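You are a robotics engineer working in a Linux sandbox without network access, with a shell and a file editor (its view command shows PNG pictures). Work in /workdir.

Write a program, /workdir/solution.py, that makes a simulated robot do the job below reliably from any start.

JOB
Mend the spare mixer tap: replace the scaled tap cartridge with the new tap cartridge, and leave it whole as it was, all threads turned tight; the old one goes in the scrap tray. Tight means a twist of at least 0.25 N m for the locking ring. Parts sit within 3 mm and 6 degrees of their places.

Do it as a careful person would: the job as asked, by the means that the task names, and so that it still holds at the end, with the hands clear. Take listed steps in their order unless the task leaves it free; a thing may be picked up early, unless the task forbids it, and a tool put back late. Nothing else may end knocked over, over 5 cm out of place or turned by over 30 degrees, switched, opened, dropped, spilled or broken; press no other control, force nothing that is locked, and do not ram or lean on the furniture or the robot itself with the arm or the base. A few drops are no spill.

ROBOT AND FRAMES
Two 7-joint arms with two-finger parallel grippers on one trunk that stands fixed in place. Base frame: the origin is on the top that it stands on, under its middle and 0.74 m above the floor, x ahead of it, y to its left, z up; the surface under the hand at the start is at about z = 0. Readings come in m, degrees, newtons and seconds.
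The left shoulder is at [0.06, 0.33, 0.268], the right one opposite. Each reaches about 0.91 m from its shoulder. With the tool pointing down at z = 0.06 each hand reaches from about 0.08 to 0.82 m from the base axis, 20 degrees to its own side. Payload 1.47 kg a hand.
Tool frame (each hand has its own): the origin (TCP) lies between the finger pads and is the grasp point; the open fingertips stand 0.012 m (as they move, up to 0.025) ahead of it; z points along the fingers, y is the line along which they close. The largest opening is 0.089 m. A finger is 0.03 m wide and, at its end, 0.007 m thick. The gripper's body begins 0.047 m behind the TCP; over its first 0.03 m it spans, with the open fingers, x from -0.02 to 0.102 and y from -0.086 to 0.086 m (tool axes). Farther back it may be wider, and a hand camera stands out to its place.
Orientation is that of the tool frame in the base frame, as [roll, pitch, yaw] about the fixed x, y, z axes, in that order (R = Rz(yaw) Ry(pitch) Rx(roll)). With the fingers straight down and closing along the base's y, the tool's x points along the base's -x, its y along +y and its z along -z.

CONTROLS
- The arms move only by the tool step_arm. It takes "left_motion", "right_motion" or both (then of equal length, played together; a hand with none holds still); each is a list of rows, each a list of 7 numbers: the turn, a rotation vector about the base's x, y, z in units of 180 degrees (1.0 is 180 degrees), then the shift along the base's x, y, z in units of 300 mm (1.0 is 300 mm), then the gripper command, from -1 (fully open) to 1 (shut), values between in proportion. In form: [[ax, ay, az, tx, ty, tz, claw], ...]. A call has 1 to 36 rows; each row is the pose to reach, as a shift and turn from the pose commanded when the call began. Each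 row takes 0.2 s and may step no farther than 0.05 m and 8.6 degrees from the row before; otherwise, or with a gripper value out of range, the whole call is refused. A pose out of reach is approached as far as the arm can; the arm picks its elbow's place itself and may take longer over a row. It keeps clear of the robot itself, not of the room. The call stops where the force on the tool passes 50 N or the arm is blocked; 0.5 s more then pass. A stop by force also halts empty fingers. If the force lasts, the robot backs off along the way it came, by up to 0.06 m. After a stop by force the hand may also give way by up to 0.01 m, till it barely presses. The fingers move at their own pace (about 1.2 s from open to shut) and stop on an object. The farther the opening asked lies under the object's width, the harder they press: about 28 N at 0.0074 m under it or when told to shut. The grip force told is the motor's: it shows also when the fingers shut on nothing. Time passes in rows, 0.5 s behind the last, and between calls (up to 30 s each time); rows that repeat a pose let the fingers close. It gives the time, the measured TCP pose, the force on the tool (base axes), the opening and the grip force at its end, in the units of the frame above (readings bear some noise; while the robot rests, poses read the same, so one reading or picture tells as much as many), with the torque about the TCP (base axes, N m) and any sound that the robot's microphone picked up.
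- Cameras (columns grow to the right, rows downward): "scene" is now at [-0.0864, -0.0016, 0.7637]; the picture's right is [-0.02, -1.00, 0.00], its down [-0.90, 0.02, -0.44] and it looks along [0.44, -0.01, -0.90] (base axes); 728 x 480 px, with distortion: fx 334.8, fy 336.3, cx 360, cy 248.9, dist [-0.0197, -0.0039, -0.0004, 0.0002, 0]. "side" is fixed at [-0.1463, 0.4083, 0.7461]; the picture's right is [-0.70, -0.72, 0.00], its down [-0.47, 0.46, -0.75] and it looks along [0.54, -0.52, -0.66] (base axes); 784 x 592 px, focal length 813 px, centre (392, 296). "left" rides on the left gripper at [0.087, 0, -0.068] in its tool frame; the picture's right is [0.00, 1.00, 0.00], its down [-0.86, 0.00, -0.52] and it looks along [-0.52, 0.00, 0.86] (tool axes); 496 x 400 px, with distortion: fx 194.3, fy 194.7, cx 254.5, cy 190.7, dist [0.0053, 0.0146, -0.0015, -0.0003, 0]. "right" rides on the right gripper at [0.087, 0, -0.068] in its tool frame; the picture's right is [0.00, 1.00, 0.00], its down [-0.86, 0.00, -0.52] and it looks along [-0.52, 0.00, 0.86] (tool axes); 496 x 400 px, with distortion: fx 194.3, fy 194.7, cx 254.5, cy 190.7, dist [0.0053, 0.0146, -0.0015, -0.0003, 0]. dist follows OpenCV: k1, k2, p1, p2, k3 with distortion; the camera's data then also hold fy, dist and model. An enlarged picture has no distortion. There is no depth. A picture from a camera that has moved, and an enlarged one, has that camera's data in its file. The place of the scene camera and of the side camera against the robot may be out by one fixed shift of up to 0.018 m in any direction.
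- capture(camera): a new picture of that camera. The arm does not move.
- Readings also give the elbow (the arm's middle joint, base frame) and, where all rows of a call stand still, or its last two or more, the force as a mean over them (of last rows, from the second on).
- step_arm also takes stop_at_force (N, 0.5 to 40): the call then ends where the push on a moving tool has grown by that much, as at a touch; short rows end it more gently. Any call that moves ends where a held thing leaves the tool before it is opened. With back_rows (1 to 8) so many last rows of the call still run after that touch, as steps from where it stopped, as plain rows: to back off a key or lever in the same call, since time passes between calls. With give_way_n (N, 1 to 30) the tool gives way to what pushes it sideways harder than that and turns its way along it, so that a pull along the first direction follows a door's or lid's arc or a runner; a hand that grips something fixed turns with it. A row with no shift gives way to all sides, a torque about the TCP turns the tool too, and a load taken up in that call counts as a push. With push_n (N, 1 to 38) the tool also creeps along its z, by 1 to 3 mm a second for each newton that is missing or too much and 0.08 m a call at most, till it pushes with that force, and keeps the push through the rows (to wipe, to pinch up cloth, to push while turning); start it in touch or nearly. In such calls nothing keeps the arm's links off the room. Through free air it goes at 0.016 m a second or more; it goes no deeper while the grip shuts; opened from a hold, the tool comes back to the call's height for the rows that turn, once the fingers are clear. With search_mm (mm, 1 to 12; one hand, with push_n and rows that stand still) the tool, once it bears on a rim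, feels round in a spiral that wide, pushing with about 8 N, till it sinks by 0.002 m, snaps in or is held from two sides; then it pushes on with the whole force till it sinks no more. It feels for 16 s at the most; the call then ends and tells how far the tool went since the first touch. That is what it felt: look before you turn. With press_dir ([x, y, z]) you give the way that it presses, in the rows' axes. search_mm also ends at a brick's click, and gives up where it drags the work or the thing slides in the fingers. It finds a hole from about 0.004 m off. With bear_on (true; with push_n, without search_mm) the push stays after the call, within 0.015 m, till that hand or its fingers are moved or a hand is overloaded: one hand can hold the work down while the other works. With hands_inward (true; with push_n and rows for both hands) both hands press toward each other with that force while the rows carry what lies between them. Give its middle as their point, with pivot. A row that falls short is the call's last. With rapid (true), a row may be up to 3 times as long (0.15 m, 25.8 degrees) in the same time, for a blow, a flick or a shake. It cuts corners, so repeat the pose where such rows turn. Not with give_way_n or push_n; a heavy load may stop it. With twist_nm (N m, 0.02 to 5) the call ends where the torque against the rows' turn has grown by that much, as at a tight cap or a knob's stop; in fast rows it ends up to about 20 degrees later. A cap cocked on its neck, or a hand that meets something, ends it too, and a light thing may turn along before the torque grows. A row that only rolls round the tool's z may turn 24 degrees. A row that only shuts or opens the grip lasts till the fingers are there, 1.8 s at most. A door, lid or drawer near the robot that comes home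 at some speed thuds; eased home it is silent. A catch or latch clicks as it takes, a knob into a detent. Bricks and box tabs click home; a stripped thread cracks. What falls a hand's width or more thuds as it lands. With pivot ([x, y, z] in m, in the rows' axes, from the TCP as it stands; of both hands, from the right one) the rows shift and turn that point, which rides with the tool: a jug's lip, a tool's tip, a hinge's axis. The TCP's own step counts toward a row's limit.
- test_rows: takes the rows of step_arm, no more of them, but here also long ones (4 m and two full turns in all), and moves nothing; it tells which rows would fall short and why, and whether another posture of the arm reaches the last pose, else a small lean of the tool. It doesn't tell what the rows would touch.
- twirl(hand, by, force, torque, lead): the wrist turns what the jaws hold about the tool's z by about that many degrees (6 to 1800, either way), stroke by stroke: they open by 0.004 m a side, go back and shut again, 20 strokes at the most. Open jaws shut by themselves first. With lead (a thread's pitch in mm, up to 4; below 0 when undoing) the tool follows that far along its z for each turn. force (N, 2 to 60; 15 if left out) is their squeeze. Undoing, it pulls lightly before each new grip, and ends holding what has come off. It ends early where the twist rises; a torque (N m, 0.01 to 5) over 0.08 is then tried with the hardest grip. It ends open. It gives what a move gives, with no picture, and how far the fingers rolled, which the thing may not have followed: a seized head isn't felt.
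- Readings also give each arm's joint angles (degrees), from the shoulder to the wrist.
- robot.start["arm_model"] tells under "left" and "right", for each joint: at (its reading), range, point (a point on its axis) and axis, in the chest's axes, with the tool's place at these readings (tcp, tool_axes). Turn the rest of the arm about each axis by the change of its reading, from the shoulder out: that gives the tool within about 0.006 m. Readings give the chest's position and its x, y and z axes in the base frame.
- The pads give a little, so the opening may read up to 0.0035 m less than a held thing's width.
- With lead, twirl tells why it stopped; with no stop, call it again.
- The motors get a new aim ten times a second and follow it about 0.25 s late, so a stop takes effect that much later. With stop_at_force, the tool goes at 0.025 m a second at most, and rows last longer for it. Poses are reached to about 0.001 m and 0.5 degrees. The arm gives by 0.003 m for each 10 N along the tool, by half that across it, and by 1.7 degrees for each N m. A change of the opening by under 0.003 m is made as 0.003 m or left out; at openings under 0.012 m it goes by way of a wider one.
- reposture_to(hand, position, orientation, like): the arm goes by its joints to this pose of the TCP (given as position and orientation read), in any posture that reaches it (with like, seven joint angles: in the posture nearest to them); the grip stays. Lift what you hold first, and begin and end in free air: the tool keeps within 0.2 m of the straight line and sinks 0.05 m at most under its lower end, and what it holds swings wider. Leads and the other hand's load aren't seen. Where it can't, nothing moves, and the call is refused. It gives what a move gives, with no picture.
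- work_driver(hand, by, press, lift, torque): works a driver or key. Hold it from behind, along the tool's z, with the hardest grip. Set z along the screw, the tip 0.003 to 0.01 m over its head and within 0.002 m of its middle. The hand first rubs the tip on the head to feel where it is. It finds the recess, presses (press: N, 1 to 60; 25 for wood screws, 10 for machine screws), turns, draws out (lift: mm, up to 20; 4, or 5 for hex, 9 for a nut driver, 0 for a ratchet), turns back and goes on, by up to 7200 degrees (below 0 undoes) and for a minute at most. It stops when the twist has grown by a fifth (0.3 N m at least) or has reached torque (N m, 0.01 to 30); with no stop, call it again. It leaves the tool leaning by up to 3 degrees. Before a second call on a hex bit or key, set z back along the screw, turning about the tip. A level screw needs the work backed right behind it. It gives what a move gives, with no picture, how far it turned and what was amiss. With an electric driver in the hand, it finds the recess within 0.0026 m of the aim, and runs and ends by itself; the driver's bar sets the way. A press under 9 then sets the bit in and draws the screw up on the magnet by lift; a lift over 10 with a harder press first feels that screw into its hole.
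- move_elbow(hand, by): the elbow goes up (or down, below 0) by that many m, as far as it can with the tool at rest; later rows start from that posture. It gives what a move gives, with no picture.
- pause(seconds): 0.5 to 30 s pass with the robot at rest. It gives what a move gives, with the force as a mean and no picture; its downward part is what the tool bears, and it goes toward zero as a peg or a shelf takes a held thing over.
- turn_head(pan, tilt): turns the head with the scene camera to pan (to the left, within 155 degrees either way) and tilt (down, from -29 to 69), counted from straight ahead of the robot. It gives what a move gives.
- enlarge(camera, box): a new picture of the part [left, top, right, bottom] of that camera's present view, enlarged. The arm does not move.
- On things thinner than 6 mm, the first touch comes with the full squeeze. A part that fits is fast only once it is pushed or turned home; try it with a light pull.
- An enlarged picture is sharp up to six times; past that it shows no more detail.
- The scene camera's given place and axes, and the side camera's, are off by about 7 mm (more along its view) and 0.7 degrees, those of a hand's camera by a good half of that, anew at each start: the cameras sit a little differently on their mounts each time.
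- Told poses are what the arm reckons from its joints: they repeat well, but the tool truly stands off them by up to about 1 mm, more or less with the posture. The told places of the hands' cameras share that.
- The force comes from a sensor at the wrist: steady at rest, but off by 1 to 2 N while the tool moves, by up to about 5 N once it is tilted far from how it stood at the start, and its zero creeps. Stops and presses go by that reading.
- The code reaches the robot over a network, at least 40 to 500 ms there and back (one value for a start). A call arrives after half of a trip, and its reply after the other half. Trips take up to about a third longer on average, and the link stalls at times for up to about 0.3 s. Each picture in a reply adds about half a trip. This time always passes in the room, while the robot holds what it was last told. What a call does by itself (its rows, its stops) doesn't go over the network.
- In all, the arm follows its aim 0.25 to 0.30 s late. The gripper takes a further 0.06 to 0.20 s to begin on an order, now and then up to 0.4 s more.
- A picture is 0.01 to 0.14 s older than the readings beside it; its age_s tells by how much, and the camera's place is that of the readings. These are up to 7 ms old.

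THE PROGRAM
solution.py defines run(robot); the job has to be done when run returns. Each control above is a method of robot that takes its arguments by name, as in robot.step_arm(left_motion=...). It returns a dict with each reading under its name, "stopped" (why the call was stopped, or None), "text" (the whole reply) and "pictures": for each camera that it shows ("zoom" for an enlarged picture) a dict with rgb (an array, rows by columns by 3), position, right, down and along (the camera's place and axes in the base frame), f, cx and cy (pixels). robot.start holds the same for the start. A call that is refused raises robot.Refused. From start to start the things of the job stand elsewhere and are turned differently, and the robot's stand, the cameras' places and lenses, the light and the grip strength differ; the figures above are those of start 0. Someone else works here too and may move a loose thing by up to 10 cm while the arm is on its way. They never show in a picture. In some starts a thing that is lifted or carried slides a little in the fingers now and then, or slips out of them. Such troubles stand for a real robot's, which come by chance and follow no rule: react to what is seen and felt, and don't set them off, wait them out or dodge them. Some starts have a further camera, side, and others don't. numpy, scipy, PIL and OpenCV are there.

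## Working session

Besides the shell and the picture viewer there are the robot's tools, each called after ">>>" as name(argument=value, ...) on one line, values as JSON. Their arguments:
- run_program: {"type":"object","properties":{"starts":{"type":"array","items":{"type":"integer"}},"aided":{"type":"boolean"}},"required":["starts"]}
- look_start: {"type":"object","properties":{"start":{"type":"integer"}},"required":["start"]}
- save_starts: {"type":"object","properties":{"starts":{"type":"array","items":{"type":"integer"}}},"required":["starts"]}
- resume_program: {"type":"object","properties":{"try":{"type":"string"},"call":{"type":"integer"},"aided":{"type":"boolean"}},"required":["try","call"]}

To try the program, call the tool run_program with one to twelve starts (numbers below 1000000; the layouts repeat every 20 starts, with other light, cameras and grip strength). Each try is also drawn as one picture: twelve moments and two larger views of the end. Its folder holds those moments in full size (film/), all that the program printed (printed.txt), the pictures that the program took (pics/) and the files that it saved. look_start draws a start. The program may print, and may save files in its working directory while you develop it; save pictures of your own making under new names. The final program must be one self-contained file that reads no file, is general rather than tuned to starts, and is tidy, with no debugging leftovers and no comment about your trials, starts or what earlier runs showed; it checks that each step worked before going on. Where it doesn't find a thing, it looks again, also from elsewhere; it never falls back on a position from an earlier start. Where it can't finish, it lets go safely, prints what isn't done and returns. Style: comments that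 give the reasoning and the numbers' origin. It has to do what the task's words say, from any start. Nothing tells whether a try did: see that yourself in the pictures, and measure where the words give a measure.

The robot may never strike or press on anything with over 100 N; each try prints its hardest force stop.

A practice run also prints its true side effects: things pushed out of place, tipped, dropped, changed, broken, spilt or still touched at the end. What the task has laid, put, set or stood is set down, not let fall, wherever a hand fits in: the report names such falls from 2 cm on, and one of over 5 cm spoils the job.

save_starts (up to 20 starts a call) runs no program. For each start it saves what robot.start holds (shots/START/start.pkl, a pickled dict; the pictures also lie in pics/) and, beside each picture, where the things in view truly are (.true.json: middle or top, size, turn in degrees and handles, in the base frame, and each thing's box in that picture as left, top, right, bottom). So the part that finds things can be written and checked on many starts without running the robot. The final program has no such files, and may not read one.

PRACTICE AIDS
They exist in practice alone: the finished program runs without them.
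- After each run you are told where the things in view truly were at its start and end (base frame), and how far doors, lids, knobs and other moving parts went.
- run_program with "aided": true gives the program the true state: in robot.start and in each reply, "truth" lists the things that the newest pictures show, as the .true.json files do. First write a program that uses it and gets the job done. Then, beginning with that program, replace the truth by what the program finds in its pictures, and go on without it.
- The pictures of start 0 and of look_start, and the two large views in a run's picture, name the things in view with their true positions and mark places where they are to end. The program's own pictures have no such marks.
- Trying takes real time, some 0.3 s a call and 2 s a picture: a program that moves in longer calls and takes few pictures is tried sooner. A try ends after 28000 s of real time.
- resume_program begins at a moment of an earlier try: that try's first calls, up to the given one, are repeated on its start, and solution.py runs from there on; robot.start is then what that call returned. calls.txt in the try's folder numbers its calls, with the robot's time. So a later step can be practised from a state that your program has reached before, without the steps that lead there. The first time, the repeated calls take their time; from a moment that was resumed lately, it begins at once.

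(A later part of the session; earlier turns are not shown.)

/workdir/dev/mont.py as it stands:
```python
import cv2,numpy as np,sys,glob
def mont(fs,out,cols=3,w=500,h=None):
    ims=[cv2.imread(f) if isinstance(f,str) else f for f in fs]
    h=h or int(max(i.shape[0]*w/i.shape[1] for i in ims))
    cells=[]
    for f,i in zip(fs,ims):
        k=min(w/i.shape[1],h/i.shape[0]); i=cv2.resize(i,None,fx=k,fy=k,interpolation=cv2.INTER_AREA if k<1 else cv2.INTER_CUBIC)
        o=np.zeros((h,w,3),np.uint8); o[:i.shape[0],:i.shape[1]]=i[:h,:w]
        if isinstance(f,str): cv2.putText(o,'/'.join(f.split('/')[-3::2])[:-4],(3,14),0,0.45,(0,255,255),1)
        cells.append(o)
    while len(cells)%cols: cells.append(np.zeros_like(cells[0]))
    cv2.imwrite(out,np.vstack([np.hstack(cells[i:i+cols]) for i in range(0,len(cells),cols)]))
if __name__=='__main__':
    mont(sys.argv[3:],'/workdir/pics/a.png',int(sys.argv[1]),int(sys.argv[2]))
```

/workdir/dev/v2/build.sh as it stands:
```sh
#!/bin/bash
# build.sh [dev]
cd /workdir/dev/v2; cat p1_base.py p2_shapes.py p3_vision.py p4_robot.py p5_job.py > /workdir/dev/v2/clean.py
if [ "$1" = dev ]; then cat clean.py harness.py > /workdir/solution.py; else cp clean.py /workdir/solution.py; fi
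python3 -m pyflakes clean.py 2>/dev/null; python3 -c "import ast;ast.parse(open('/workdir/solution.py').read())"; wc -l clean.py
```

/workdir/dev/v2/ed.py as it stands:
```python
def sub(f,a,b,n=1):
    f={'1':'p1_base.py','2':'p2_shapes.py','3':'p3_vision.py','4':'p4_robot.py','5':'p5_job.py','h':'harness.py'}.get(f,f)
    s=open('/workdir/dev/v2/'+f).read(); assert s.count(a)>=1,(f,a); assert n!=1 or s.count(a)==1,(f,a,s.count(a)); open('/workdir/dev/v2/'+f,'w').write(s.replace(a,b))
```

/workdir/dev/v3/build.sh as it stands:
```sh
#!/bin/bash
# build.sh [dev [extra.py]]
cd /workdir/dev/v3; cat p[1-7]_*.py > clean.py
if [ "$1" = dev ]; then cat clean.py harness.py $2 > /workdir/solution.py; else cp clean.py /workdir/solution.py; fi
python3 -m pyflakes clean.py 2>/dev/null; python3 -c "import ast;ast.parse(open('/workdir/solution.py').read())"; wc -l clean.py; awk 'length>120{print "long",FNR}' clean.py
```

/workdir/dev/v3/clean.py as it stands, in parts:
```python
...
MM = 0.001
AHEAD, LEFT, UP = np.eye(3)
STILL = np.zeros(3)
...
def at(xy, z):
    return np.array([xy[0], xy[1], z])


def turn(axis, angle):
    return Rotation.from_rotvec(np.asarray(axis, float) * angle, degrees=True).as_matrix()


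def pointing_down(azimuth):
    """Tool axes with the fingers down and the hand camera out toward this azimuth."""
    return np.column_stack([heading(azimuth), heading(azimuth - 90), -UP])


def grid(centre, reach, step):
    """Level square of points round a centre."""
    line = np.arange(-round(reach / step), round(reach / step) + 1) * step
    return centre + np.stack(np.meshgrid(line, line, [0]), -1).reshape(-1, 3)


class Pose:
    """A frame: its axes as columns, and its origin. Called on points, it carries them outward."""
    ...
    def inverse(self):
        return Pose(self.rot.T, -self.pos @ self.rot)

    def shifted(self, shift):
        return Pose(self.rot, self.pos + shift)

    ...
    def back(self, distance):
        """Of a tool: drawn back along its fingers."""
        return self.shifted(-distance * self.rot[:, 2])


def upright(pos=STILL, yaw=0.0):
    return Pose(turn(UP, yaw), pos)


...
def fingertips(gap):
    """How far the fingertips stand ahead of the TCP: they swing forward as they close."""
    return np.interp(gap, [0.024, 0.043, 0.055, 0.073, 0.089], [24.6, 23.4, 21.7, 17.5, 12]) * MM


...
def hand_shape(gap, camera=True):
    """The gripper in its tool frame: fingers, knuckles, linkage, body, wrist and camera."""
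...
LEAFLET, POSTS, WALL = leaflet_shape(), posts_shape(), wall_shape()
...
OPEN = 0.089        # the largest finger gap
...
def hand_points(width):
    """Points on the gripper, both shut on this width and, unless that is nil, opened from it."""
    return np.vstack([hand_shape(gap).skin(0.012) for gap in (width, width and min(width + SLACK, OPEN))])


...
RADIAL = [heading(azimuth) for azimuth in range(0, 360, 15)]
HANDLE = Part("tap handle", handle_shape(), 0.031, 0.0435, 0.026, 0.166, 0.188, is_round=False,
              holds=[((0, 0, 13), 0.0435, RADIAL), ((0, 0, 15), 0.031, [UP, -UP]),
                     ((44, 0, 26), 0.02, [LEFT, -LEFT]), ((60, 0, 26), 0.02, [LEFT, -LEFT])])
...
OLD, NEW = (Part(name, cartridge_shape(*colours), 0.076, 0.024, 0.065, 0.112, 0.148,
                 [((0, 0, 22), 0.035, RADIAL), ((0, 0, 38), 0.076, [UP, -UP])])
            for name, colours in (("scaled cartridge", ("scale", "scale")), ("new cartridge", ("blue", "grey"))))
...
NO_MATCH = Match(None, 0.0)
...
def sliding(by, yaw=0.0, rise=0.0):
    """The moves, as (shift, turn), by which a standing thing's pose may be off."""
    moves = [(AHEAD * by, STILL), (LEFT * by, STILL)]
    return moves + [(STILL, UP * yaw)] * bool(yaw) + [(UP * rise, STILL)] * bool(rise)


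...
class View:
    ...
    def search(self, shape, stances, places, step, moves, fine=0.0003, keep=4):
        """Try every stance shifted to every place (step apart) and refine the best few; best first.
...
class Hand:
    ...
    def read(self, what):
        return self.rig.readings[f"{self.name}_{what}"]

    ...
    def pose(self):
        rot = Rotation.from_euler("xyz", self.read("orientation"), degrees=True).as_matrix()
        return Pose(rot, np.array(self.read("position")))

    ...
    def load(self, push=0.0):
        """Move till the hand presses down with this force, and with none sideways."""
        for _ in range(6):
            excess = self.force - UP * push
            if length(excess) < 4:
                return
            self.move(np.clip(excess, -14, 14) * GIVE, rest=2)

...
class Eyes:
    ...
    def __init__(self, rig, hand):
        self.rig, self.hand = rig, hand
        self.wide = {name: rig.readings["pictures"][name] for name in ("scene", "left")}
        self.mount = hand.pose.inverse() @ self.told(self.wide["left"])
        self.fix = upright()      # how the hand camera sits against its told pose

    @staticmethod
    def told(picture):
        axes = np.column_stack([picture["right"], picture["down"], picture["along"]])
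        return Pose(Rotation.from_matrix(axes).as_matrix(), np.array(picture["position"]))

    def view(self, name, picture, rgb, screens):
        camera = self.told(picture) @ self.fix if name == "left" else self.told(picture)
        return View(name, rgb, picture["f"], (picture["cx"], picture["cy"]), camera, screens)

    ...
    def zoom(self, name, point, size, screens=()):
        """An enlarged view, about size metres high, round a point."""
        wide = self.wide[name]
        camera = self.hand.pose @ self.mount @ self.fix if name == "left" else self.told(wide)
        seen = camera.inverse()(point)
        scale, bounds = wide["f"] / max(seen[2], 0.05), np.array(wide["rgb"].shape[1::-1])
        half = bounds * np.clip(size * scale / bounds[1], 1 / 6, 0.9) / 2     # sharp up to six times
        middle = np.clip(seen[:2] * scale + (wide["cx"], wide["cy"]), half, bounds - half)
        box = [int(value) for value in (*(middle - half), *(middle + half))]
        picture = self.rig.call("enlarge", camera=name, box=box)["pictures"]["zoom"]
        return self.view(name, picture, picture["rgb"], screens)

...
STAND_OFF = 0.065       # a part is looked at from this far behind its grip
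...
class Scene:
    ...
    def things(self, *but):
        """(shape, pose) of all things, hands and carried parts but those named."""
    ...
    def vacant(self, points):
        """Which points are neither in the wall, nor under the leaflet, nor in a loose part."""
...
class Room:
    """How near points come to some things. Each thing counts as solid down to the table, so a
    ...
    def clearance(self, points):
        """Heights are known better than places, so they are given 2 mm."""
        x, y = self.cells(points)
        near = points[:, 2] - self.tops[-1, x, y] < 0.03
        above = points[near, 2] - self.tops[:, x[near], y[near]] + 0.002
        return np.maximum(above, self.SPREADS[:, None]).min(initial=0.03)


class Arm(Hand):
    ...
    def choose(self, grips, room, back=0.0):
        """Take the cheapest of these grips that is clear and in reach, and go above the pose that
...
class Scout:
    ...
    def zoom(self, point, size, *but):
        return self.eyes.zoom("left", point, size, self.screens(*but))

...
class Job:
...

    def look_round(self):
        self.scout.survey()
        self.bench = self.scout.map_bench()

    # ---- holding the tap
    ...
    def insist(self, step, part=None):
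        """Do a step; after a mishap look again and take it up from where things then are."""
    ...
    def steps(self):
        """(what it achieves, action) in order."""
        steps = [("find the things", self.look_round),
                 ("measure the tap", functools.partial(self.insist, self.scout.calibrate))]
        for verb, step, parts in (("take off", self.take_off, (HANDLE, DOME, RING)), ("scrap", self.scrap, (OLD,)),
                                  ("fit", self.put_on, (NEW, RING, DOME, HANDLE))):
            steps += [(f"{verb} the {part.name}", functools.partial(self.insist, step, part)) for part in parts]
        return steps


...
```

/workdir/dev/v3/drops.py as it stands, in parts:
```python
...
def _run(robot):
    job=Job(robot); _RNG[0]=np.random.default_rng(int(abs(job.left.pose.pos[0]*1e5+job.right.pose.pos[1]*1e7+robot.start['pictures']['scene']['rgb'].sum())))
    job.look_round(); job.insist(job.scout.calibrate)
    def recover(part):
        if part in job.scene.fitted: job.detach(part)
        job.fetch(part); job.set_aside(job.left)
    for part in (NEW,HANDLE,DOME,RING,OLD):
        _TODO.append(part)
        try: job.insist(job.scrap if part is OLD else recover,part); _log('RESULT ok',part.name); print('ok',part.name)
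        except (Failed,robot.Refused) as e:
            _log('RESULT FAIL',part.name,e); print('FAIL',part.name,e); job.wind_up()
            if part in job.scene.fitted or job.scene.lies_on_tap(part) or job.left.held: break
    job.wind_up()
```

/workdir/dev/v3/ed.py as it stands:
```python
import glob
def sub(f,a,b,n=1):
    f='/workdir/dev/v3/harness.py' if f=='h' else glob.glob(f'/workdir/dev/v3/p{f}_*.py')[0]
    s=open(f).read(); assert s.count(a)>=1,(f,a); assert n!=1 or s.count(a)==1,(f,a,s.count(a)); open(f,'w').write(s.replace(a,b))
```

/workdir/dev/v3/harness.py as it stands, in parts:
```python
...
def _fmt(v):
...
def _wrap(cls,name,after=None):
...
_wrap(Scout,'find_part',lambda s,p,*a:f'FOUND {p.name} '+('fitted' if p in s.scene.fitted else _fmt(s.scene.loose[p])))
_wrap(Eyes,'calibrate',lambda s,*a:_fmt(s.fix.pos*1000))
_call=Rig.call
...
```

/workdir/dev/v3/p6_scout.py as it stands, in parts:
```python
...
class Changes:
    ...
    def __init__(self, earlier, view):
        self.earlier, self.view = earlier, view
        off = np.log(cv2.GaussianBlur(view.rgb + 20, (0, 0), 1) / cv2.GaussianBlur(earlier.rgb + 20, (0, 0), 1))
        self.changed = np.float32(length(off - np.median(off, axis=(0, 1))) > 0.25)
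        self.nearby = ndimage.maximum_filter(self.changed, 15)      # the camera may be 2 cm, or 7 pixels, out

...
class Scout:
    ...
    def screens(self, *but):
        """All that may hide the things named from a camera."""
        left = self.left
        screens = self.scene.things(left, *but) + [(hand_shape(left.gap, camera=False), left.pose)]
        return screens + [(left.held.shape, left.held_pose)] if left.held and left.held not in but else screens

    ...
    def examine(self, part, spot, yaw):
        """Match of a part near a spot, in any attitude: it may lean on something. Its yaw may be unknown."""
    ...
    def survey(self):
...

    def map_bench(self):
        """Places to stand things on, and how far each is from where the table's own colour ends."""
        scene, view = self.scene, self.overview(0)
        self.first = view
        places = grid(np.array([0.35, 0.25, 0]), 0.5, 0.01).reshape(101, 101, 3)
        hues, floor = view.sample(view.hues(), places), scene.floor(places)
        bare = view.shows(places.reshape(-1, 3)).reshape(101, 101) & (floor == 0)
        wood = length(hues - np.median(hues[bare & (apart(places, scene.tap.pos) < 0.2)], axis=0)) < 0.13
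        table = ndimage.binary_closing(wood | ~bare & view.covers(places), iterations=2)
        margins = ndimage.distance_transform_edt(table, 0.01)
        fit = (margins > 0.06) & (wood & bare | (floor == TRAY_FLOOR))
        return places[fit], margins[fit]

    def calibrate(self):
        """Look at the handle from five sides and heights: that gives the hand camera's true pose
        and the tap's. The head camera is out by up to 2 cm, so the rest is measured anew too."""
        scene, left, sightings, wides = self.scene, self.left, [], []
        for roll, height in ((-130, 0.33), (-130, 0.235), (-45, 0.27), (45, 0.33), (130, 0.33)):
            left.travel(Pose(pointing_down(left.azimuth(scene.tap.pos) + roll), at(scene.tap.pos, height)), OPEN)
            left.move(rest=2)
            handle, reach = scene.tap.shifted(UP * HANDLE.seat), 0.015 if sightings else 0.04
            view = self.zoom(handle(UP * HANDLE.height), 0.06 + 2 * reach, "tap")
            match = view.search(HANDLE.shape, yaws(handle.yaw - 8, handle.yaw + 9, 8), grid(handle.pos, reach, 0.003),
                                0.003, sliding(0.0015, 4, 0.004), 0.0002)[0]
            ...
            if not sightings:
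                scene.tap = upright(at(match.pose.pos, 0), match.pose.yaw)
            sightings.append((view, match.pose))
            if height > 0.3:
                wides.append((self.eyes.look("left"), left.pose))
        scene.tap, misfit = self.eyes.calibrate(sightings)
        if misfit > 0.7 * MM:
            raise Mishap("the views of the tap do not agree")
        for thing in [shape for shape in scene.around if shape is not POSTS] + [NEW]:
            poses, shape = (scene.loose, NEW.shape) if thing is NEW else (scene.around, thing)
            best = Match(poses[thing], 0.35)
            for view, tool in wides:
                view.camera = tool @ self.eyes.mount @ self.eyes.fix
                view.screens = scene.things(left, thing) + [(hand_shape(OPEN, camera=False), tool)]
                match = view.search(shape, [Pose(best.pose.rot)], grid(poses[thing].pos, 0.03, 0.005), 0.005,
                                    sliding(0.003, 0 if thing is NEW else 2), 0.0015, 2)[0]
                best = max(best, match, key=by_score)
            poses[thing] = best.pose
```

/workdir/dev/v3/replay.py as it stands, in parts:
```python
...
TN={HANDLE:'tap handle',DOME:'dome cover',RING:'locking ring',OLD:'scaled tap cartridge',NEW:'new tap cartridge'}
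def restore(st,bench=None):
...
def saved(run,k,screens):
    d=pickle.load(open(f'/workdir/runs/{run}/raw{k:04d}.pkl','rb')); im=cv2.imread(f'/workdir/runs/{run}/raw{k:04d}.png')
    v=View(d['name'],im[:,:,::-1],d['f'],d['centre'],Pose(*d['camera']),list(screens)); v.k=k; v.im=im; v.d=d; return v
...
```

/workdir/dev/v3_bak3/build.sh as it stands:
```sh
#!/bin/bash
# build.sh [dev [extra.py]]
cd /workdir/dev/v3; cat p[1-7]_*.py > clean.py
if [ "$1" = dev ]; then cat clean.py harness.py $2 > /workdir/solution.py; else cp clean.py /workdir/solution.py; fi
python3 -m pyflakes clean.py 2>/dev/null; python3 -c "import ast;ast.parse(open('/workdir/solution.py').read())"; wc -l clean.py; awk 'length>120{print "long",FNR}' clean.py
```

View /workdir/pics/a.png

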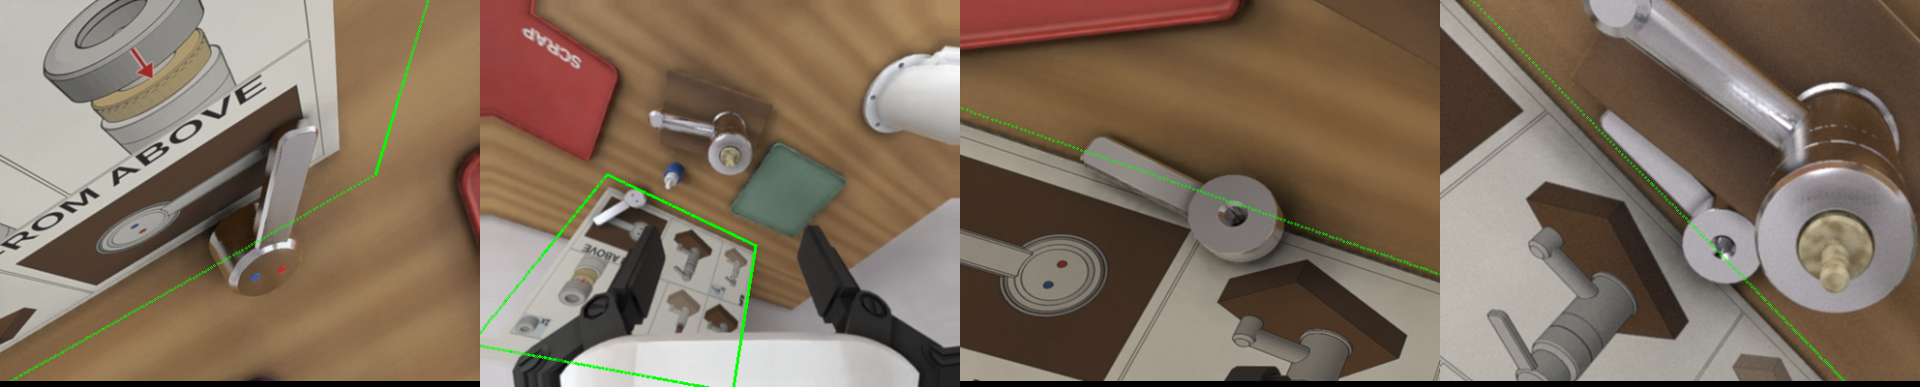

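```bash
cd /workdir/dev/v3; for s in 108 119 100; do R=/workdir/runs/034_start$s; echo == $s; sed -n '/look_round/,/calibrate/p' $R/log.txt | grep -e '->' | cut -c1-100 | tr '\n' ' '; echo; sed -n '/ calibrate(\[/,/^[0-9]* fetch/p' $R/log.txt | grep -E '~ v' | head -15 | cut -c1-100; done; R=/workdir/runs/034_start108; python3 ../mont.py 3 600 $(sed -n '/ calibrate(\[/,/^[0-9]* fetch/p' $R/log.txt | grep -oE 'v0[0-9]+' | head -3 | sed "s|.*|$R/&.jpg|")
```

```text
== 108
    -> (497.6,113.6,0.0|-93.8,0.0)     -> (713.9,115.3,0.0|0.9,0.0)     -> (314.6,267.8,-0.0|1.8,0.0)     -> (343.0,-218.5,0.0|85.7,0.0)       -> (242.7,78.0,0.0|-77.3,0.0)     ->  (242.7,78.0,0.0|-77.3,0.0)     -> (369.4,220.2,4.0|0.0,0.0) 
  ~ v0023 search <None s=0.00> 2nd 0.00 0.0s
  ~ v0038 search <None s=0.00> 2nd 0.00 0.0s
  ~ v0043 search <None s=0.00> 2nd 0.00 0.0s
  ~ v0023 search <None s=0.00> 2nd 0.00 0.0s
  ~ v0038 search <None s=0.00> 2nd 0.00 0.0s
  ~ v0043 search <None s=0.00> 2nd 0.00 0.0s
  ~ v0023 search <(328.4,281.4,0.0|1.1,0.0) s=0.70> 2nd 0.00 0.1s
  ~ v0038 search <(333.0,284.7,-0.0|1.6,0.0) s=0.73> 2nd 0.42 0.1s
  ~ v0043 search <(327.1,269.0,0.0|6.5,0.0) s=0.27> 2nd 0.22 0.1s
  ~ v0023 search <(354.2,-222.2,0.0|85.3,0.0) s=0.72> 2nd 0.63 0.1s
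  ~ v0038 search <(362.8,-215.5,0.0|85.1,0.0) s=0.71> 2nd 0.00 0.1s
  ~ v0043 search <(357.5,-218.5,0.0|85.5,0.0) s=0.68> 2nd 0.00 0.1s
  ~ v0023 search <(386.2,229.1,4.0|0.0,0.0) s=0.47> 2nd 0.00 0.2s
  ~ v0038 search <(389.4,232.6,4.0|0.0,0.0) s=0.55> 2nd 0.00 0.2s
  ~ v0043 search <(386.7,231.9,4.0|0.0,0.0) s=0.46> 2nd 0.00 0.2s
== 119
    -> (499.8,6.7,0.0|-83.6,0.0)     -> (728.0,94.0,0.0|0.3,0.0)     -> (342.2,267.9,0.0|9.6,0.0)     -> (339.8,-197.3,0.0|5.4,0.0)       -> (257.3,60.6,0.0|-87.2,0.0)     ->  (257.3,60.6,0.0|-87.2,0.0)     -> (405.7,227.1,4.0|0.0,0.0) 
  ~ v0023 search <None s=0.00> 2nd 0.00 0.0s
  ~ v0038 search <None s=0.00> 2nd 0.00 0.0s
  ~ v0043 search <None s=0.00> 2nd 0.00 0.0s
  ~ v0023 search <None s=0.00> 2nd 0.00 0.0s
  ~ v0038 search <None s=0.00> 2nd 0.00 0.0s
  ~ v0043 search <None s=0.00> 2nd 0.00 0.0s
  ~ v0023 search <(352.3,282.0,0.0|9.0,0.0) s=0.76> 2nd 0.00 0.1s
  ~ v0038 search <(355.3,282.3,0.0|8.5,0.0) s=0.82> 2nd 0.46 0.2s
  ~ v0043 search <None s=0.00> 2nd 0.00 0.0s
  ~ v0023 search <(346.2,-197.6,0.0|4.8,0.0) s=0.74> 2nd 0.63 0.1s
  ~ v0038 search <(348.2,-196.2,0.0|4.3,0.0) s=0.80> 2nd 0.67 0.1s
  ~ v0043 search <(345.7,-196.2,0.0|4.4,0.0) s=0.76> 2nd 0.60 0.1s
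  ~ v0023 search <(417.3,237.2,4.0|0.0,0.0) s=0.49> 2nd 0.00 0.2s
  ~ v0038 search <(418.6,238.4,4.0|0.0,0.0) s=0.63> 2nd 0.00 0.2s
  ~ v0043 search <(402.1,206.6,4.0|0.0,0.0) s=0.05> 2nd 0.03 0.2s
== 100
    -> (443.0,19.6,0.0|-79.6,0.0)     -> (675.7,141.9,0.0|1.1,0.0)     -> (268.2,280.2,0.0|-1.0,0.0)     -> (267.6,-179.4,0.0|4.1,0.0)       -> (232.7,89.8,0.0|-88.0,0.0)     ->  (232.7,89.8,0.0|-88.0,0.0)     -> (323.4,226.0,4.0|0.0,0.0) 
  ~ v0023 search <None s=0.00> 2nd 0.00 0.0s
  ~ v0038 search <None s=0.00> 2nd 0.00 0.0s
  ~ v0044 search <(454.6,15.5,0.0|-80.2,0.0) s=0.78> 2nd 0.00 0.1s
  ~ v0023 search <None s=0.00> 2nd 0.00 0.0s
  ~ v0038 search <None s=0.00> 2nd 0.00 0.0s
  ~ v0044 search <None s=0.00> 2nd 0.00 0.0s
  ~ v0023 search <(283.9,276.9,0.0|-1.3,0.0) s=0.64> 2nd 0.00 0.1s
  ~ v0038 search <(285.5,280.4,0.0|-1.4,0.0) s=0.64> 2nd 0.00 0.1s
  ~ v0044 search <(283.5,248.0,0.0|0.8,0.0) s=0.29> 2nd 0.22 0.1s
  ~ v0023 search <(282.5,-185.4,0.0|3.8,0.0) s=0.74> 2nd 0.63 0.1s
  ~ v0038 search <(281.0,-178.6,0.0|4.0,0.0) s=0.60> 2nd 0.58 0.1s
  ~ v0044 search <(280.2,-182.7,0.0|3.6,0.0) s=0.66> 2nd 0.55 0.1s
  ~ v0023 search <(338.6,221.3,4.0|0.0,0.0) s=0.43> 2nd 0.00 0.2s
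  ~ v0038 search <(338.9,225.2,4.0|0.0,0.0) s=0.48> 2nd 0.00 0.1s
  ~ v0044 search <(337.6,223.0,4.0|0.0,0.0) s=0.50> 2nd 0.10 0.1s
```

View /workdir/pics/a.png

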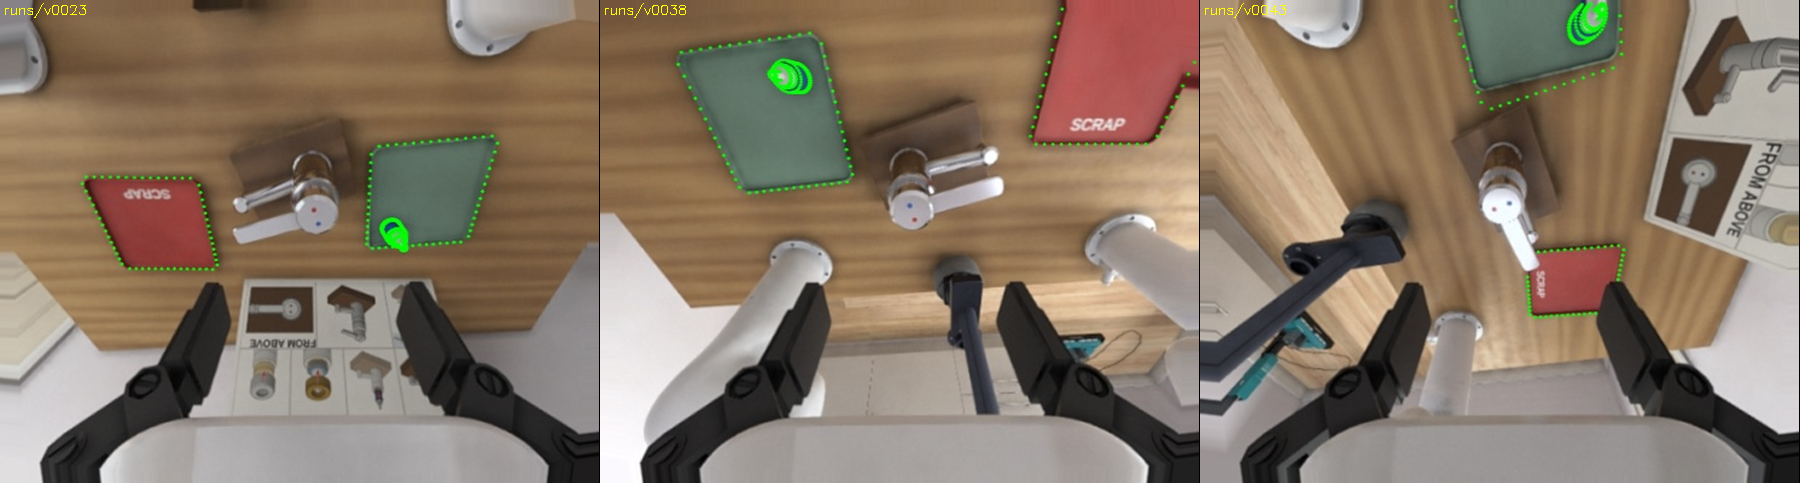

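```bash
cd /workdir/dev/v3; cat > e1.py <<'E'
from ed import sub
sub('4','''        self.fix = upright()      # how the hand camera sits against its told pose
''','''        self.fix = upright()        # how the hand camera sits against its told pose
        self.head_shift = STILL     # the same for the scene camera, along the table
''')
sub('4','''        camera = self.told(picture) @ self.fix if name == "left" else self.told(picture)
''','''        camera = self.told(picture) @ self.fix if name == "left" else self.told(picture).shifted(self.head_shift)
''')
sub('4','''if name == "left" else self.told(wide)
''','''if name == "left" else self.told(wide).shifted(self.head_shift)
''')
s=open('p6_scout.py').read(); a=s.index('        for thing in [shape for shape in scene.around if shape is not POSTS] + [NEW]:')
s=s[:a]+'''        for view, tool in wides:
            view.camera = tool @ self.eyes.mount @ self.eyes.fix
        self.measure_surroundings(wides)

    def measure_surroundings(self, wides):
        """Measure the rest anew in these (view, tool pose), as the head camera is out by up to 2 cm.
        The shift that shows is that camera's, and is passed on to what these views do not take in."""
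        scene, shifts, unseen = self.scene, [], []
        for thing in [shape for shape in scene.around if shape is not POSTS] + [NEW]:
            poses, shape = (scene.loose, NEW.shape) if thing is NEW else (scene.around, thing)
            rough, best = poses[thing], NO_MATCH
            for view, tool in wides:
                view.screens = scene.things(self.left, thing) + [(hand_shape(OPEN, camera=False), tool)]
                match = view.search(shape, [Pose(rough.rot)], grid(rough.pos, 0.03, 0.005), 0.005,
                                    sliding(0.003, 0 if thing is NEW else 2), 0.0015, 2)[0]
                best = max(best, match, key=by_score)
            if best.score > 0.35:
                poses[thing] = best.pose
                shifts.append(best.pose.pos - rough.pos)
            else:
                unseen.append((poses, thing))
        self.eyes.head_shift = np.median(shifts or [STILL], axis=0)
        for poses, thing in unseen:
            poses[thing] = poses[thing].shifted(self.eyes.head_shift)
'''
# map_bench goes last
a=s.index('    def map_bench(self):'); b=s.index('    def calibrate(self):')
s=s[:a]+s[b:]+'\n'+s[a:b].rstrip()+'\n'
open('p6_scout.py','w').write(s)
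sub('6','''        """Look at the handle from five sides and heights: that gives the hand camera's true pose
        and the tap's. The head camera is out by up to 2 cm, so the rest is measured anew too."""''',
'''        """Look at the handle from five sides and heights: that gives the hand camera's true pose and the tap's."""''')
sub('6','''# the camera may be 2 cm, or 7 pixels, out''','''# 7 pixels, or 2 cm, allow for the camera's error''')
sub('7','''    def look_round(self):
        self.scout.survey()
        self.bench''','''    def look_round(self):
        self.scout.survey()
        self.insist(self.scout.calibrate)
        self.bench''')
sub('7','''        steps = [("find the things", self.look_round),
                 ("measure the tap", functools.partial(self.insist, self.scout.calibrate))]
''','''        steps = [("find and measure the things", self.look_round)]
''')
s=open('drops.py').read().replace("job.look_round(); job.insist(job.scout.calibrate)","job.look_round()"); open('drops.py','w').write(s)
sub('h',"_wrap(Eyes,'calibrate'","_wrap(Scout,'measure_surroundings',lambda s,*a:_fmt(s.eyes.head_shift*1000))\n_wrap(Eyes,'calibrate'")
E
python3 e1.py; sed -i 's|^    job.bench=st\[.bench.\]; |    if "108" in run: sc.around[LEAFLET]=sc.around[LEAFLET].shifted(np.array([.018,.012,0])); job.scout.eyes.head_shift=np.array([.018,.012,0]); f=job.scout.first; f.camera=f.camera.shifted(np.array([.018,.012,0])); f.screens=[(a,b.shifted(np.array([.018,.012,0]))) for a,b in f.screens]\n&|' tr.py; ./build.sh dev tr.py; cat > t.py <<'E'
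exec(open('/workdir/dev/v3/replay.py').read().split("if __name__=='__main__':\n    a=")[0])
for run,k,part,hint in (('035_start108',54,HANDLE,np.array([.523,-.027,0.02])),('035_start108',50,HANDLE,np.array([.485,-.004,.02])),):
    d=pickle.load(open(f'/workdir/runs/{run}/raw{k:04d}.pkl','rb')); job=restore(d['state']); s=job.scout; sc=job.scene; sc.around[LEAFLET]=sc.around[LEAFLET].shifted(np.array([.018,.012,0]))
    s.zoom=lambda point,size,*but: saved(run,k,s.screens(*but)); t=time.time()
    m=s.examine(part,hint,None); print(run,k,_fmt(m),m.pose and m.pose(np.array([33.5,0,15.5])*MM),d['truth'][TN[part]]['centre'],time.time()-t)
E
python3 t.py; tail -12 /tmp/mock/log.txt
```

```text
2088 clean.py
035_start108 54 <None s=0.00> None [0.515, -0.036, 0.042] 27.818159818649292
035_start108 50 <(501.5,-18.4,12.9|-37.1,38.1) s=0.45> [ 0.51482746 -0.03624031  0.04235031] [0.515, -0.036, 0.042] 50.294678926467896
0 examine(tap handle,[0.523, -0.027, 0.02],None)
  ~ v0054 search <(552.3,18.6,26.6|-42.1,74.8) s=0.29> 2nd 0.29 27.5s
  -> <None s=0.00>
0 examine(tap handle,[0.485, -0.004, 0.02],None)
  ~ v0050 search <(501.5,-18.4,12.9|-37.1,38.1) s=0.45> 2nd 0.29 49.1s
  ~ v0050 search <(501.4,-18.4,12.7|-37.1,38.0) s=0.45> 2nd 0.00 1.0s
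  ~ v0050 search <(481.0,-19.0,0.0|-19.7,0.0) s=0.20> 2nd 0.10 0.1s
  -> <(501.5,-18.4,12.9|-37.1,38.1) s=0.45>
```

```bash
cd /workdir/dev/v3; cat > e1.py <<'E'
from ed import sub
sub('6','''        places = grid(at(spot, 0), 0.032, 0.004)
        places = np.unique(''','''        places = grid(at(spot, 0), 0.032, 0.004)
        places = places[scene.vacant(places + 0.04 * UP)]
        places = np.unique(''')
E
python3 e1.py; ./build.sh dev tr.py; python3 t.py; grep -n "vacant" p*.py
```

```text
2089 clean.py
035_start108 54 <(494.8,-22.5,22.3|86.7,90.0) s=0.30> [0.51220347 0.0097783  0.01762679] [0.515, -0.036, 0.042] 22.15521788597107
035_start108 50 <(501.5,-18.4,12.9|-37.1,38.1) s=0.45> [ 0.51482746 -0.03624031  0.04235031] [0.515, -0.036, 0.042] 52.54764246940613
p5_scene.py:54:    def vacant(self, points):
p5_scene.py:56:        vacant = np.ones(len(points), bool)
p5_scene.py:58:            vacant &= self.around[WALL].inverse()(points)[:, 0] < 0
p5_scene.py:61:            vacant &= (np.abs(x) > 0.21) | (y < 0.51 * z + 0.015) | (y > 0.17)
p5_scene.py:63:            vacant &= length(points - pose(UP * part.height / 2)) > 0.018
p5_scene.py:64:        return vacant
p5_scene.py:70:        return (self.vacant(inner).all() and apart(inner, self.tap.pos).min() > 0.02
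p6_scout.py:31:        free &= scene.vacant(places + 0.1 * UP).reshape(square)
p6_scout.py:69:            return points[self.scene.vacant(points) & (np.abs(points[:, 0] - 0.45) < 0.42)]
p6_scout.py:123:        places = places[scene.vacant(places + 0.04 * UP)]
```

```bash
cd /workdir/dev/v3; cat > e1.py <<'E'
from ed import sub
sub('6','''        view = self.zoom(spot, 1.7 * shape.extent, part)''','''        view = self.zoom(spot, 1.7 * shape.extent, part, LEAFLET)''')
E
python3 e1.py; ./build.sh dev tr.py; python3 t.py; tail -12 /tmp/mock/log.txt
```

```text
2089 clean.py
035_start108 54 <None s=0.00> None [0.515, -0.036, 0.042] 17.09603786468506
035_start108 50 <(501.2,-18.2,12.7|-37.2,37.6) s=0.45> [ 0.51486901 -0.03632439  0.04187795] [0.515, -0.036, 0.042] 45.610750913619995
0 examine(tap handle,[0.523, -0.027, 0.02],None)
  ~ v0054 search <(553.0,28.7,27.2|-70.0,74.5) s=0.45> 2nd 0.36 17.0s
  -> <None s=0.00>
0 examine(tap handle,[0.485, -0.004, 0.02],None)
  ~ v0050 search <(501.3,-18.3,12.3|-37.1,38.0) s=0.45> 2nd 0.41 44.3s
  ~ v0050 search <(501.2,-18.2,12.7|-37.2,37.6) s=0.45> 2nd 0.00 1.0s
  ~ v0050 search <(483.3,-19.6,0.0|-40.6,0.0) s=0.20> 2nd 0.07 0.1s
  -> <(501.2,-18.2,12.7|-37.2,37.6) s=0.45>
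```

```bash
cd /workdir/dev/v3; cat > e1.py <<'E'
from ed import sub
sub('6','''        view = self.zoom(spot, 1.7 * shape.extent, part, LEAFLET)''','''        view = self.zoom(spot, 1.7 * shape.extent, part)''')
E
python3 e1.py; ./build.sh dev tr.py; for s in 103 111 117; do grep -E '^[0-9]+ regroup' /workdir/runs/034_start$s/log.txt | tr '\n' ' ' | cut -c1-600; echo; done
```

```text
2089 clean.py
55 regroup(new cartridge) 113 regroup(new cartridge) 174 regroup(tap handle) 214 regroup(tap handle) 239 regroup(tap handle) 257 regroup(tap handle) 274 regroup(tap handle) 298 regroup(tap handle) 316 regroup(tap handle) 366 regroup(dome cover) 468 regroup(locking ring) 554 regroup(scaled cartridge) 

53 regroup(new cartridge) 145 regroup(tap handle) 250 regroup(dome cover) 366 regroup(locking ring) 507 regroup(scaled cartridge) 675 regroup(scaled cartridge) 832 regroup(scaled cartridge) 982 regroup(scaled cartridge) 1124 regroup(scaled cartridge) 1265 regroup(scaled cartridge) 1405 regroup(scaled cartridge) 

54 regroup(new cartridge) 109 regroup(tap handle) 186 regroup(tap handle) 304 regroup(tap handle) 330 regroup(tap handle) 364 regroup(tap handle) 421 regroup(tap handle) 453 regroup(tap handle) 502 regroup(dome cover) 614 regroup(locking ring) 670 regroup(locking ring) 679 regroup(locking ring) 687 regroup(locking ring) 695 regroup(locking ring) 703 regroup(locking ring) 711 regroup(locking ring) 756 regroup(scaled cartridge) 
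```

>>> resume_program(try="034_start108", call=157, aided=true)

```text
start 108: the program ran to its end; ended at 732 s after 98 calls; force stops 0; side effects: none; picture: runs/036_start108/film.png
truly, at the start (base frame, m): spare mixer tap middle [0.263, 0.054, 0.074], turned -77.0 degrees; new tap cartridge middle [0.388, 0.231, 0.042], turned -88.0 degrees; dome cover middle [0.256, 0.083, 0.148], turned -77.0 degrees; tap handle middle [0.264, 0.051, 0.182], turned -77.0 degrees; scrap tray top [0.358, -0.222, 0.004], turned -95.0 degrees; parts tray middle [0.331, 0.284, 0.006], turned -88.0 degrees; leaflet middle [0.613, 0.121, 0.133], turned -94.0 degrees
truly, at the end (base frame, m): spare mixer tap middle [0.263, 0.054, 0.074], turned -77.0 degrees; new tap cartridge middle [0.395, 0.033, 0.038], turned 173.0 degrees; dome cover middle [0.256, 0.083, 0.148], turned -77.0 degrees; tap handle middle [0.173, -0.108, 0.016], turned -121.0 degrees; scaled tap cartridge middle [0.256, 0.083, 0.15], turned -77.0 degrees; scrap tray top [0.358, -0.222, 0.004], turned -95.0 degrees; parts tray middle [0.331, 0.284, 0.006], turned -88.0 degrees; scrap tray middle [0.358, -0.222, 0.006], turned -95.0 degrees
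ok tap handle
```

```bash
cd /workdir/dev/v3; grep -v '^ *\. ' /workdir/runs/036_start108/log.txt | grep -v '~ v' | cut -c1-150 | tail -42; echo "034_start103 174 HANDLE 19" > tr.txt
```

```text
      -> <(221.1,149.9,43.8|86.2,139.7) s=0.22>
    41 let_tap_go()
    47 examine(tap handle,[0.545, -0.012, 0.02],None)
      -> <None s=0.00>
    51 examine(tap handle,[0.483, 0.016, 0.02],None)
      -> <(491.3,-25.2,22.3|77.0,90.0) s=0.15>
    55 examine(tap handle,[0.496, -0.049, 0.02],None)
      -> <(501.8,-18.9,14.4|-37.6,37.7) s=0.42>
    59 examine(tap handle,[0.624, -0.563, 0.022],140)
      -> <None s=0.00>
    63 examine(tap handle,[0.588, -0.571, 0.022],-39.28)
      -> <None s=0.00>
    67 examine(tap handle,[0.713, -0.149, 0.022],-86.03)
      -> <(689.4,-122.6,60.5|-95.9,145.1) s=0.01>
    73 examine(tap handle,[0.7, 0.557, 0.022],-84.06)
      -> <(692.0,618.5,37.4|90.7,165.1) s=0.08>
    ->  FOUND tap handle (501.8,-18.9,14.4|-37.6,37.7)
74 fetch(tap handle)
  74 pick_up(tap handle)
    74 let_tap_go()
    74 l.choose([413],Room,0.065)
      -> <(486.0,-19.8,35.0|-20.7,142.3) w=44 use=0 c=0.16>
    78 measure_loose(tap handle)
      -> (500.2,-19.0,13.6|-37.8,37.6)
    79 l.close_on(tap handle,(500.2,-19.0,13.6|-37.8,37.6),<(484.4,-19.7,34.2|-20.8,142.4) w=44 use=0 c=0.16>)
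83 set_down(left,[900],[900],True)
  83 measure_in_hand()
    -> True (500.2,-18.4,229.7|-37.9,37.8)
  84 l.choose([10800],Room)
    -> <(189.6,-79.9,26.4|-105.1,179.7) w=44 use=0 c=0.22>
  # 89 step_arm ["stopped in row 12 (left hand): the force on the tool changed by as much as was asked; the commanded pose now lies on the row's line,
  89 measure_in_hand()
    -> True (190.7,-79.8,0.7|-120.1,0.1)
  90 l.let_go()
  92 measure_loose(tap handle)
    -> (189.9,-80.4,0.0|-120.6,0.0)
RESULT ok tap handle
93 wind_up()
  93 l.get_clear()
  94 let_tap_go()
  96 r.get_clear()
END calls 96 cpu 326.387175813
```

>>> resume_program(try="034_start103", call=174, aided=true)

```text
start 103: the program ran to its end; ended at 840 s after 134 calls; force stops 0; side effects: none; picture: runs/037_start103/film.png
truly, at the start (base frame, m): spare mixer tap middle [0.322, 0.151, 0.074], turned -83.0 degrees; new tap cartridge middle [0.315, 0.37, 0.042], turned -85.0 degrees; dome cover middle [0.318, 0.181, 0.148], turned -83.0 degrees; tap handle middle [0.322, 0.147, 0.182], turned -83.0 degrees; scrap tray top [0.234, -0.105, 0.004], turned -78.0 degrees; leaflet middle [0.514, 0.119, 0.133], turned -92.0 degrees; scrap tray middle [0.234, -0.105, 0.006], turned -78.0 degrees; parts tray middle [0.255, 0.42, 0.006], turned -85.0 degrees
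truly, at the end (base frame, m): spare mixer tap middle [0.322, 0.151, 0.074], turned -83.0 degrees; new tap cartridge middle [0.4, 0.391, 0.038], turned -16.0 degrees; locking ring middle [0.318, 0.181, 0.146], turned -83.0 degrees; dome cover middle [0.318, 0.181, 0.148], turned -83.0 degrees; tap handle middle [0.402, 0.149, 0.016], turned -91.0 degrees; scaled tap cartridge middle [0.318, 0.181, 0.15], turned -83.0 degrees; scrap tray top [0.234, -0.105, 0.004], turned -78.0 degrees; parts tray middle [0.255, 0.419, 0.006], turned -85.0 degrees
FAIL tap handle the tap handle lay where no hand could grip it
```

```bash
cd /workdir/dev/v3; grep -v '~ v' /workdir/runs/037_start103/log.txt | sed -n '/ fetch/,$p' | cut -c1-190 | head -40; ls /workdir/runs/037_start103/state*
```

```text
28 fetch(tap handle)
  28 pick_up(tap handle)
    28 let_tap_go()
    28 l.choose([41],Room,0.065)
    . 29 l (314.7,178.6,329.5|-131.0,179.6) F=[-0.4, 0.2, -0.2] T=0.02 g=0.0887 t=465.0 q=[56, -38, -18, 132, -11, 85, -88]
    . 30 l (330.0,450.6,360.1|-86.0,179.5) F=[-0.5, 0.1, 0.0] T=0.02 g=0.0887 t=468.1 q=[34, -48, -35, 125, -25, 97, -80]
    30 r.choose([41],Room,0.065)
    30 make_room(tap handle)
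      30 nudge(tap handle)
        30 l.choose([],Room,0.065)
        30 r.choose([],Room,0.065)
    !! 30 Mishap: the tap handle lay where no hand could grip it | at (330.0,450.6,360.1|-86.0,179.5) gap 0.0887
30 regroup(tap handle)
  . 31 l (330.0,450.2,360.1|-86.1,179.6) F=[-0.4, -0.1, -0.2] T=0.02 g=0.0887 t=471.9 q=[34, -48, -35, 125, -25, 97, -80]
  31 l.get_clear()
  31 let_tap_go()
  31 r.get_clear()
  31 find_part(tap handle,[0.403, 0.183, 0.031])
    31 find_tap()
      31 seek(tap,Shape,[11],[0.317, 0.18, 0.0],0.27,0.006)
        . 33 l (316.2,179.2,299.9|-130.2,179.8) F=[-0.4, 0.0, -0.3] T=0.03 g=0.0887 t=475.8 q=[56, -39, -19, 137, -12, 80, -87]
        . 34 l (317.3,180.7,299.9|-130.1,179.7) F=[-0.5, -0.3, -0.1] T=0.02 g=0.0887 t=477.2 q=[56, -38, -20, 136, -12, 81, -87]
        -> (316.9,180.2,0.0|-81.6,0.0)
      ->  (316.9,180.2,0.0|-81.6,0.0)
    . 38 l (317.4,180.5,250.8|-130.6,179.9) F=[-0.4, -0.2, -0.2] T=0.02 g=0.0887 t=481.3 q=[57, -38, -22, 144, -14, 73, -87]
    . 39 l (316.6,180.4,249.5|-130.1,179.9) F=[-0.3, -0.1, 0.2] T=0.02 g=0.0887 t=482.8 q=[57, -39, -21, 145, -14, 72, -86]
    39 examine_tap(tap handle)
      -> [<(316.5,180.1,164.2|34.7,34.4) s=0.20>,False]
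    . 42 l (402.9,183.7,299.9|-123.3,179.8) F=[-0.5, -0.1, -0.2] T=0.03 g=0.0887 t=501.3 q=[56, -24, -28, 125, -11, 76, -90]
    . 43 l (402.7,182.1,299.8|-123.4,179.9) F=[-0.4, -0.1, -0.1] T=0.03 g=0.0887 t=502.6 q=[56, -24, -27, 125, -11, 76, -90]
    44 examine(tap handle,[0.403, 0.148, 0.016],-89.66)
      -> <(402.6,182.4,31.0|-90.8,180.0) s=0.59>
    ->  FOUND tap handle (402.6,182.4,31.0|-90.8,180.0)
45 fetch(tap handle)
  45 pick_up(tap handle)
    45 let_tap_go()
    45 l.choose([39],Room,0.065)
    . 46 l (402.6,182.3,329.9|-123.4,180.0) F=[-0.4, -0.2, 0.0] T=0.02 g=0.0887 t=524.6 q=[56, -24, -26, 120, -10, 81, -90]
    . 47 l (329.4,450.5,360.8|-86.1,179.5) F=[-0.5, -0.3, 0.0] T=0.02 g=0.0887 t=528.0 q=[33, -48, -34, 125, -24, 96, -81]
    47 r.choose([39],Room,0.065)
/workdir/runs/037_start103/state0000.pkl
/workdir/runs/037_start103/state0028.pkl
/workdir/runs/037_start103/state0030.pkl
/workdir/runs/037_start103/state0045.pkl
/workdir/runs/037_start103/state0047.pkl
/workdir/runs/037_start103/state0062.pkl
/workdir/runs/037_start103/state0064.pkl
/workdir/runs/037_start103/state0079.pkl
/workdir/runs/037_start103/state0081.pkl
/workdir/runs/037_start103/state0096.pkl
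/workdir/runs/037_start103/state0098.pkl
/workdir/runs/037_start103/state0113.pkl
/workdir/runs/037_start103/state0115.pkl
/workdir/runs/037_start103/state0130.pkl
/workdir/runs/037_start103/state0132.pkl
```

```bash
cd /workdir/dev/v3; cat > t.py <<'E'
exec(open('/workdir/dev/v3/replay.py').read().split("if __name__=='__main__':\n    a=")[0])
job=restore(pickle.load(open('/workdir/runs/037_start103/state0030.pkl','rb'))); scene=job.scene; part=HANDLE
print(_fmt(scene.around[LEAFLET]),_fmt(scene.tap))
skin=scene.loose[part](part.shape.skin()); middle, others = scene.loose[part](UP * part.height / 2), Room(scene.things(part, *scene.arms))
full=Room(scene.things(*scene.arms)); res=[]
for course, aside, lift in itertools.product(np.arange(0, 360, 7.5), (0, 0.008, -0.008), (0.008, 0.014,0.022)):
    lane = upright(at(middle, skin[:, 2].min() + lift), course) @ upright(aside * LEFT)
    way, (ahead, across, above) = lane.rot[:, 0], lane.inverse()(skin).T
    if others.clearance(np.linspace(middle, middle + 0.05 * way, 10)) > 0.004:
        start = lane(AHEAD * (ahead[(np.abs(across) < 0.015) & (above > -0.002)].min() - 0.025))
        for azimuth, lean in itertools.product(range(0, 360, 90), [STILL] + RADIAL[::6] + [2.5 * LEFT]+[r/2 for r in RADIAL[::6]]):
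            tool = Pose(lane.rot @ turn(lean, 10) @ pointing_down(azimuth), start).back(fingertips(0))
            res.append((min(others.clearance(tool(hand_points(0)) + far * way) for far in (0.075, 0.04, 0)),course,aside,lift,azimuth,np.round(lean,1).tolist(),tool))
res.sort(key=lambda r:-r[0])
for r in res[:12]: print(r[:-1],full.clearance(r[-1](hand_points(0))))
E
python3 t.py
```

```text
(418.0,124.1,0.0|-91.8,0.0) (316.8,180.2,0.0|-81.5,0.0)
(np.float64(0.005), np.float64(270.0), 0, 0.022, 0, [0.0, 0.0, 0.0]) 0.0075
(np.float64(0.005), np.float64(270.0), 0, 0.022, 0, [-0.5, 0.0, 0.0]) 0.005
(np.float64(0.005), np.float64(270.0), 0, 0.022, 180, [0.0, 0.0, 0.0]) 0.0075
(np.float64(0.005), np.float64(270.0), 0, 0.022, 180, [-0.5, 0.0, 0.0]) 0.005
(np.float64(0.0025), np.float64(82.5), -0.008, 0.022, 0, [-0.5, 0.0, 0.0]) 0.0025
(np.float64(0.0025), np.float64(82.5), -0.008, 0.022, 180, [-0.5, 0.0, 0.0]) 0.0025
(np.float64(0.0025), np.float64(90.0), 0, 0.014, 0, [0.0, 0.0, 0.0]) 0.0025
(np.float64(0.0025), np.float64(90.0), 0, 0.014, 0, [0.0, 1.0, 0.0]) 0.0025
(np.float64(0.0025), np.float64(90.0), 0, 0.014, 0, [0.0, 0.5, 0.0]) 0.0025
(np.float64(0.0025), np.float64(90.0), 0, 0.014, 0, [-0.0, -0.5, 0.0]) 0.0025
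(np.float64(0.0025), np.float64(90.0), 0, 0.014, 180, [0.0, 0.0, 0.0]) 0.0025
(np.float64(0.0025), np.float64(90.0), 0, 0.014, 180, [0.0, 1.0, 0.0]) 0.0025
```

```bash
cd /workdir/dev/v3; cat > e1.py <<'E'
from ed import sub
sub('5','def choose(self, grips, room, back=0.0):','def choose(self, grips, room, back=0.0, margin=0.0035):')
sub('5','''                if clear > 0.0035:''','''                if clear > margin:''')
sub('7','''+ far * way) > 0.003 for far''','''+ far * way) > 0.002 for far''')
sub('7','''Room(scene.things(arm)), STAND_OFF)
            if push:''','''Room(scene.things(arm)), STAND_OFF, margin=0.002)
            if push:''')
E
python3 e1.py; ./build.sh dev tr.py
```

```text
2089 clean.py
```

>>> resume_program(try="034_start103", call=174, aided=true)

```text
start 103: the program ran to its end; ended at 731 s after 97 calls; force stops 0; side effects: none; picture: runs/038_start103/film.png
truly, at the start (base frame, m): spare mixer tap middle [0.322, 0.151, 0.074], turned -83.0 degrees; new tap cartridge middle [0.315, 0.37, 0.042], turned -85.0 degrees; dome cover middle [0.318, 0.181, 0.148], turned -83.0 degrees; tap handle middle [0.322, 0.147, 0.182], turned -83.0 degrees; scrap tray top [0.234, -0.105, 0.004], turned -78.0 degrees; leaflet middle [0.514, 0.119, 0.133], turned -92.0 degrees; scrap tray middle [0.234, -0.105, 0.006], turned -78.0 degrees; parts tray middle [0.255, 0.42, 0.006], turned -85.0 degrees
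truly, at the end (base frame, m): spare mixer tap middle [0.322, 0.151, 0.074], turned -83.0 degrees; new tap cartridge middle [0.4, 0.391, 0.038], turned -16.0 degrees; dome cover middle [0.318, 0.181, 0.148], turned -83.0 degrees; tap handle middle [0.403, 0.086, 0.016], turned -98.0 degrees; scaled tap cartridge middle [0.318, 0.181, 0.15], turned -83.0 degrees; scrap tray top [0.234, -0.105, 0.004], turned -78.0 degrees; parts tray middle [0.255, 0.419, 0.006], turned -85.0 degrees
FAIL tap handle the tap handle lay where no hand could grip it
```

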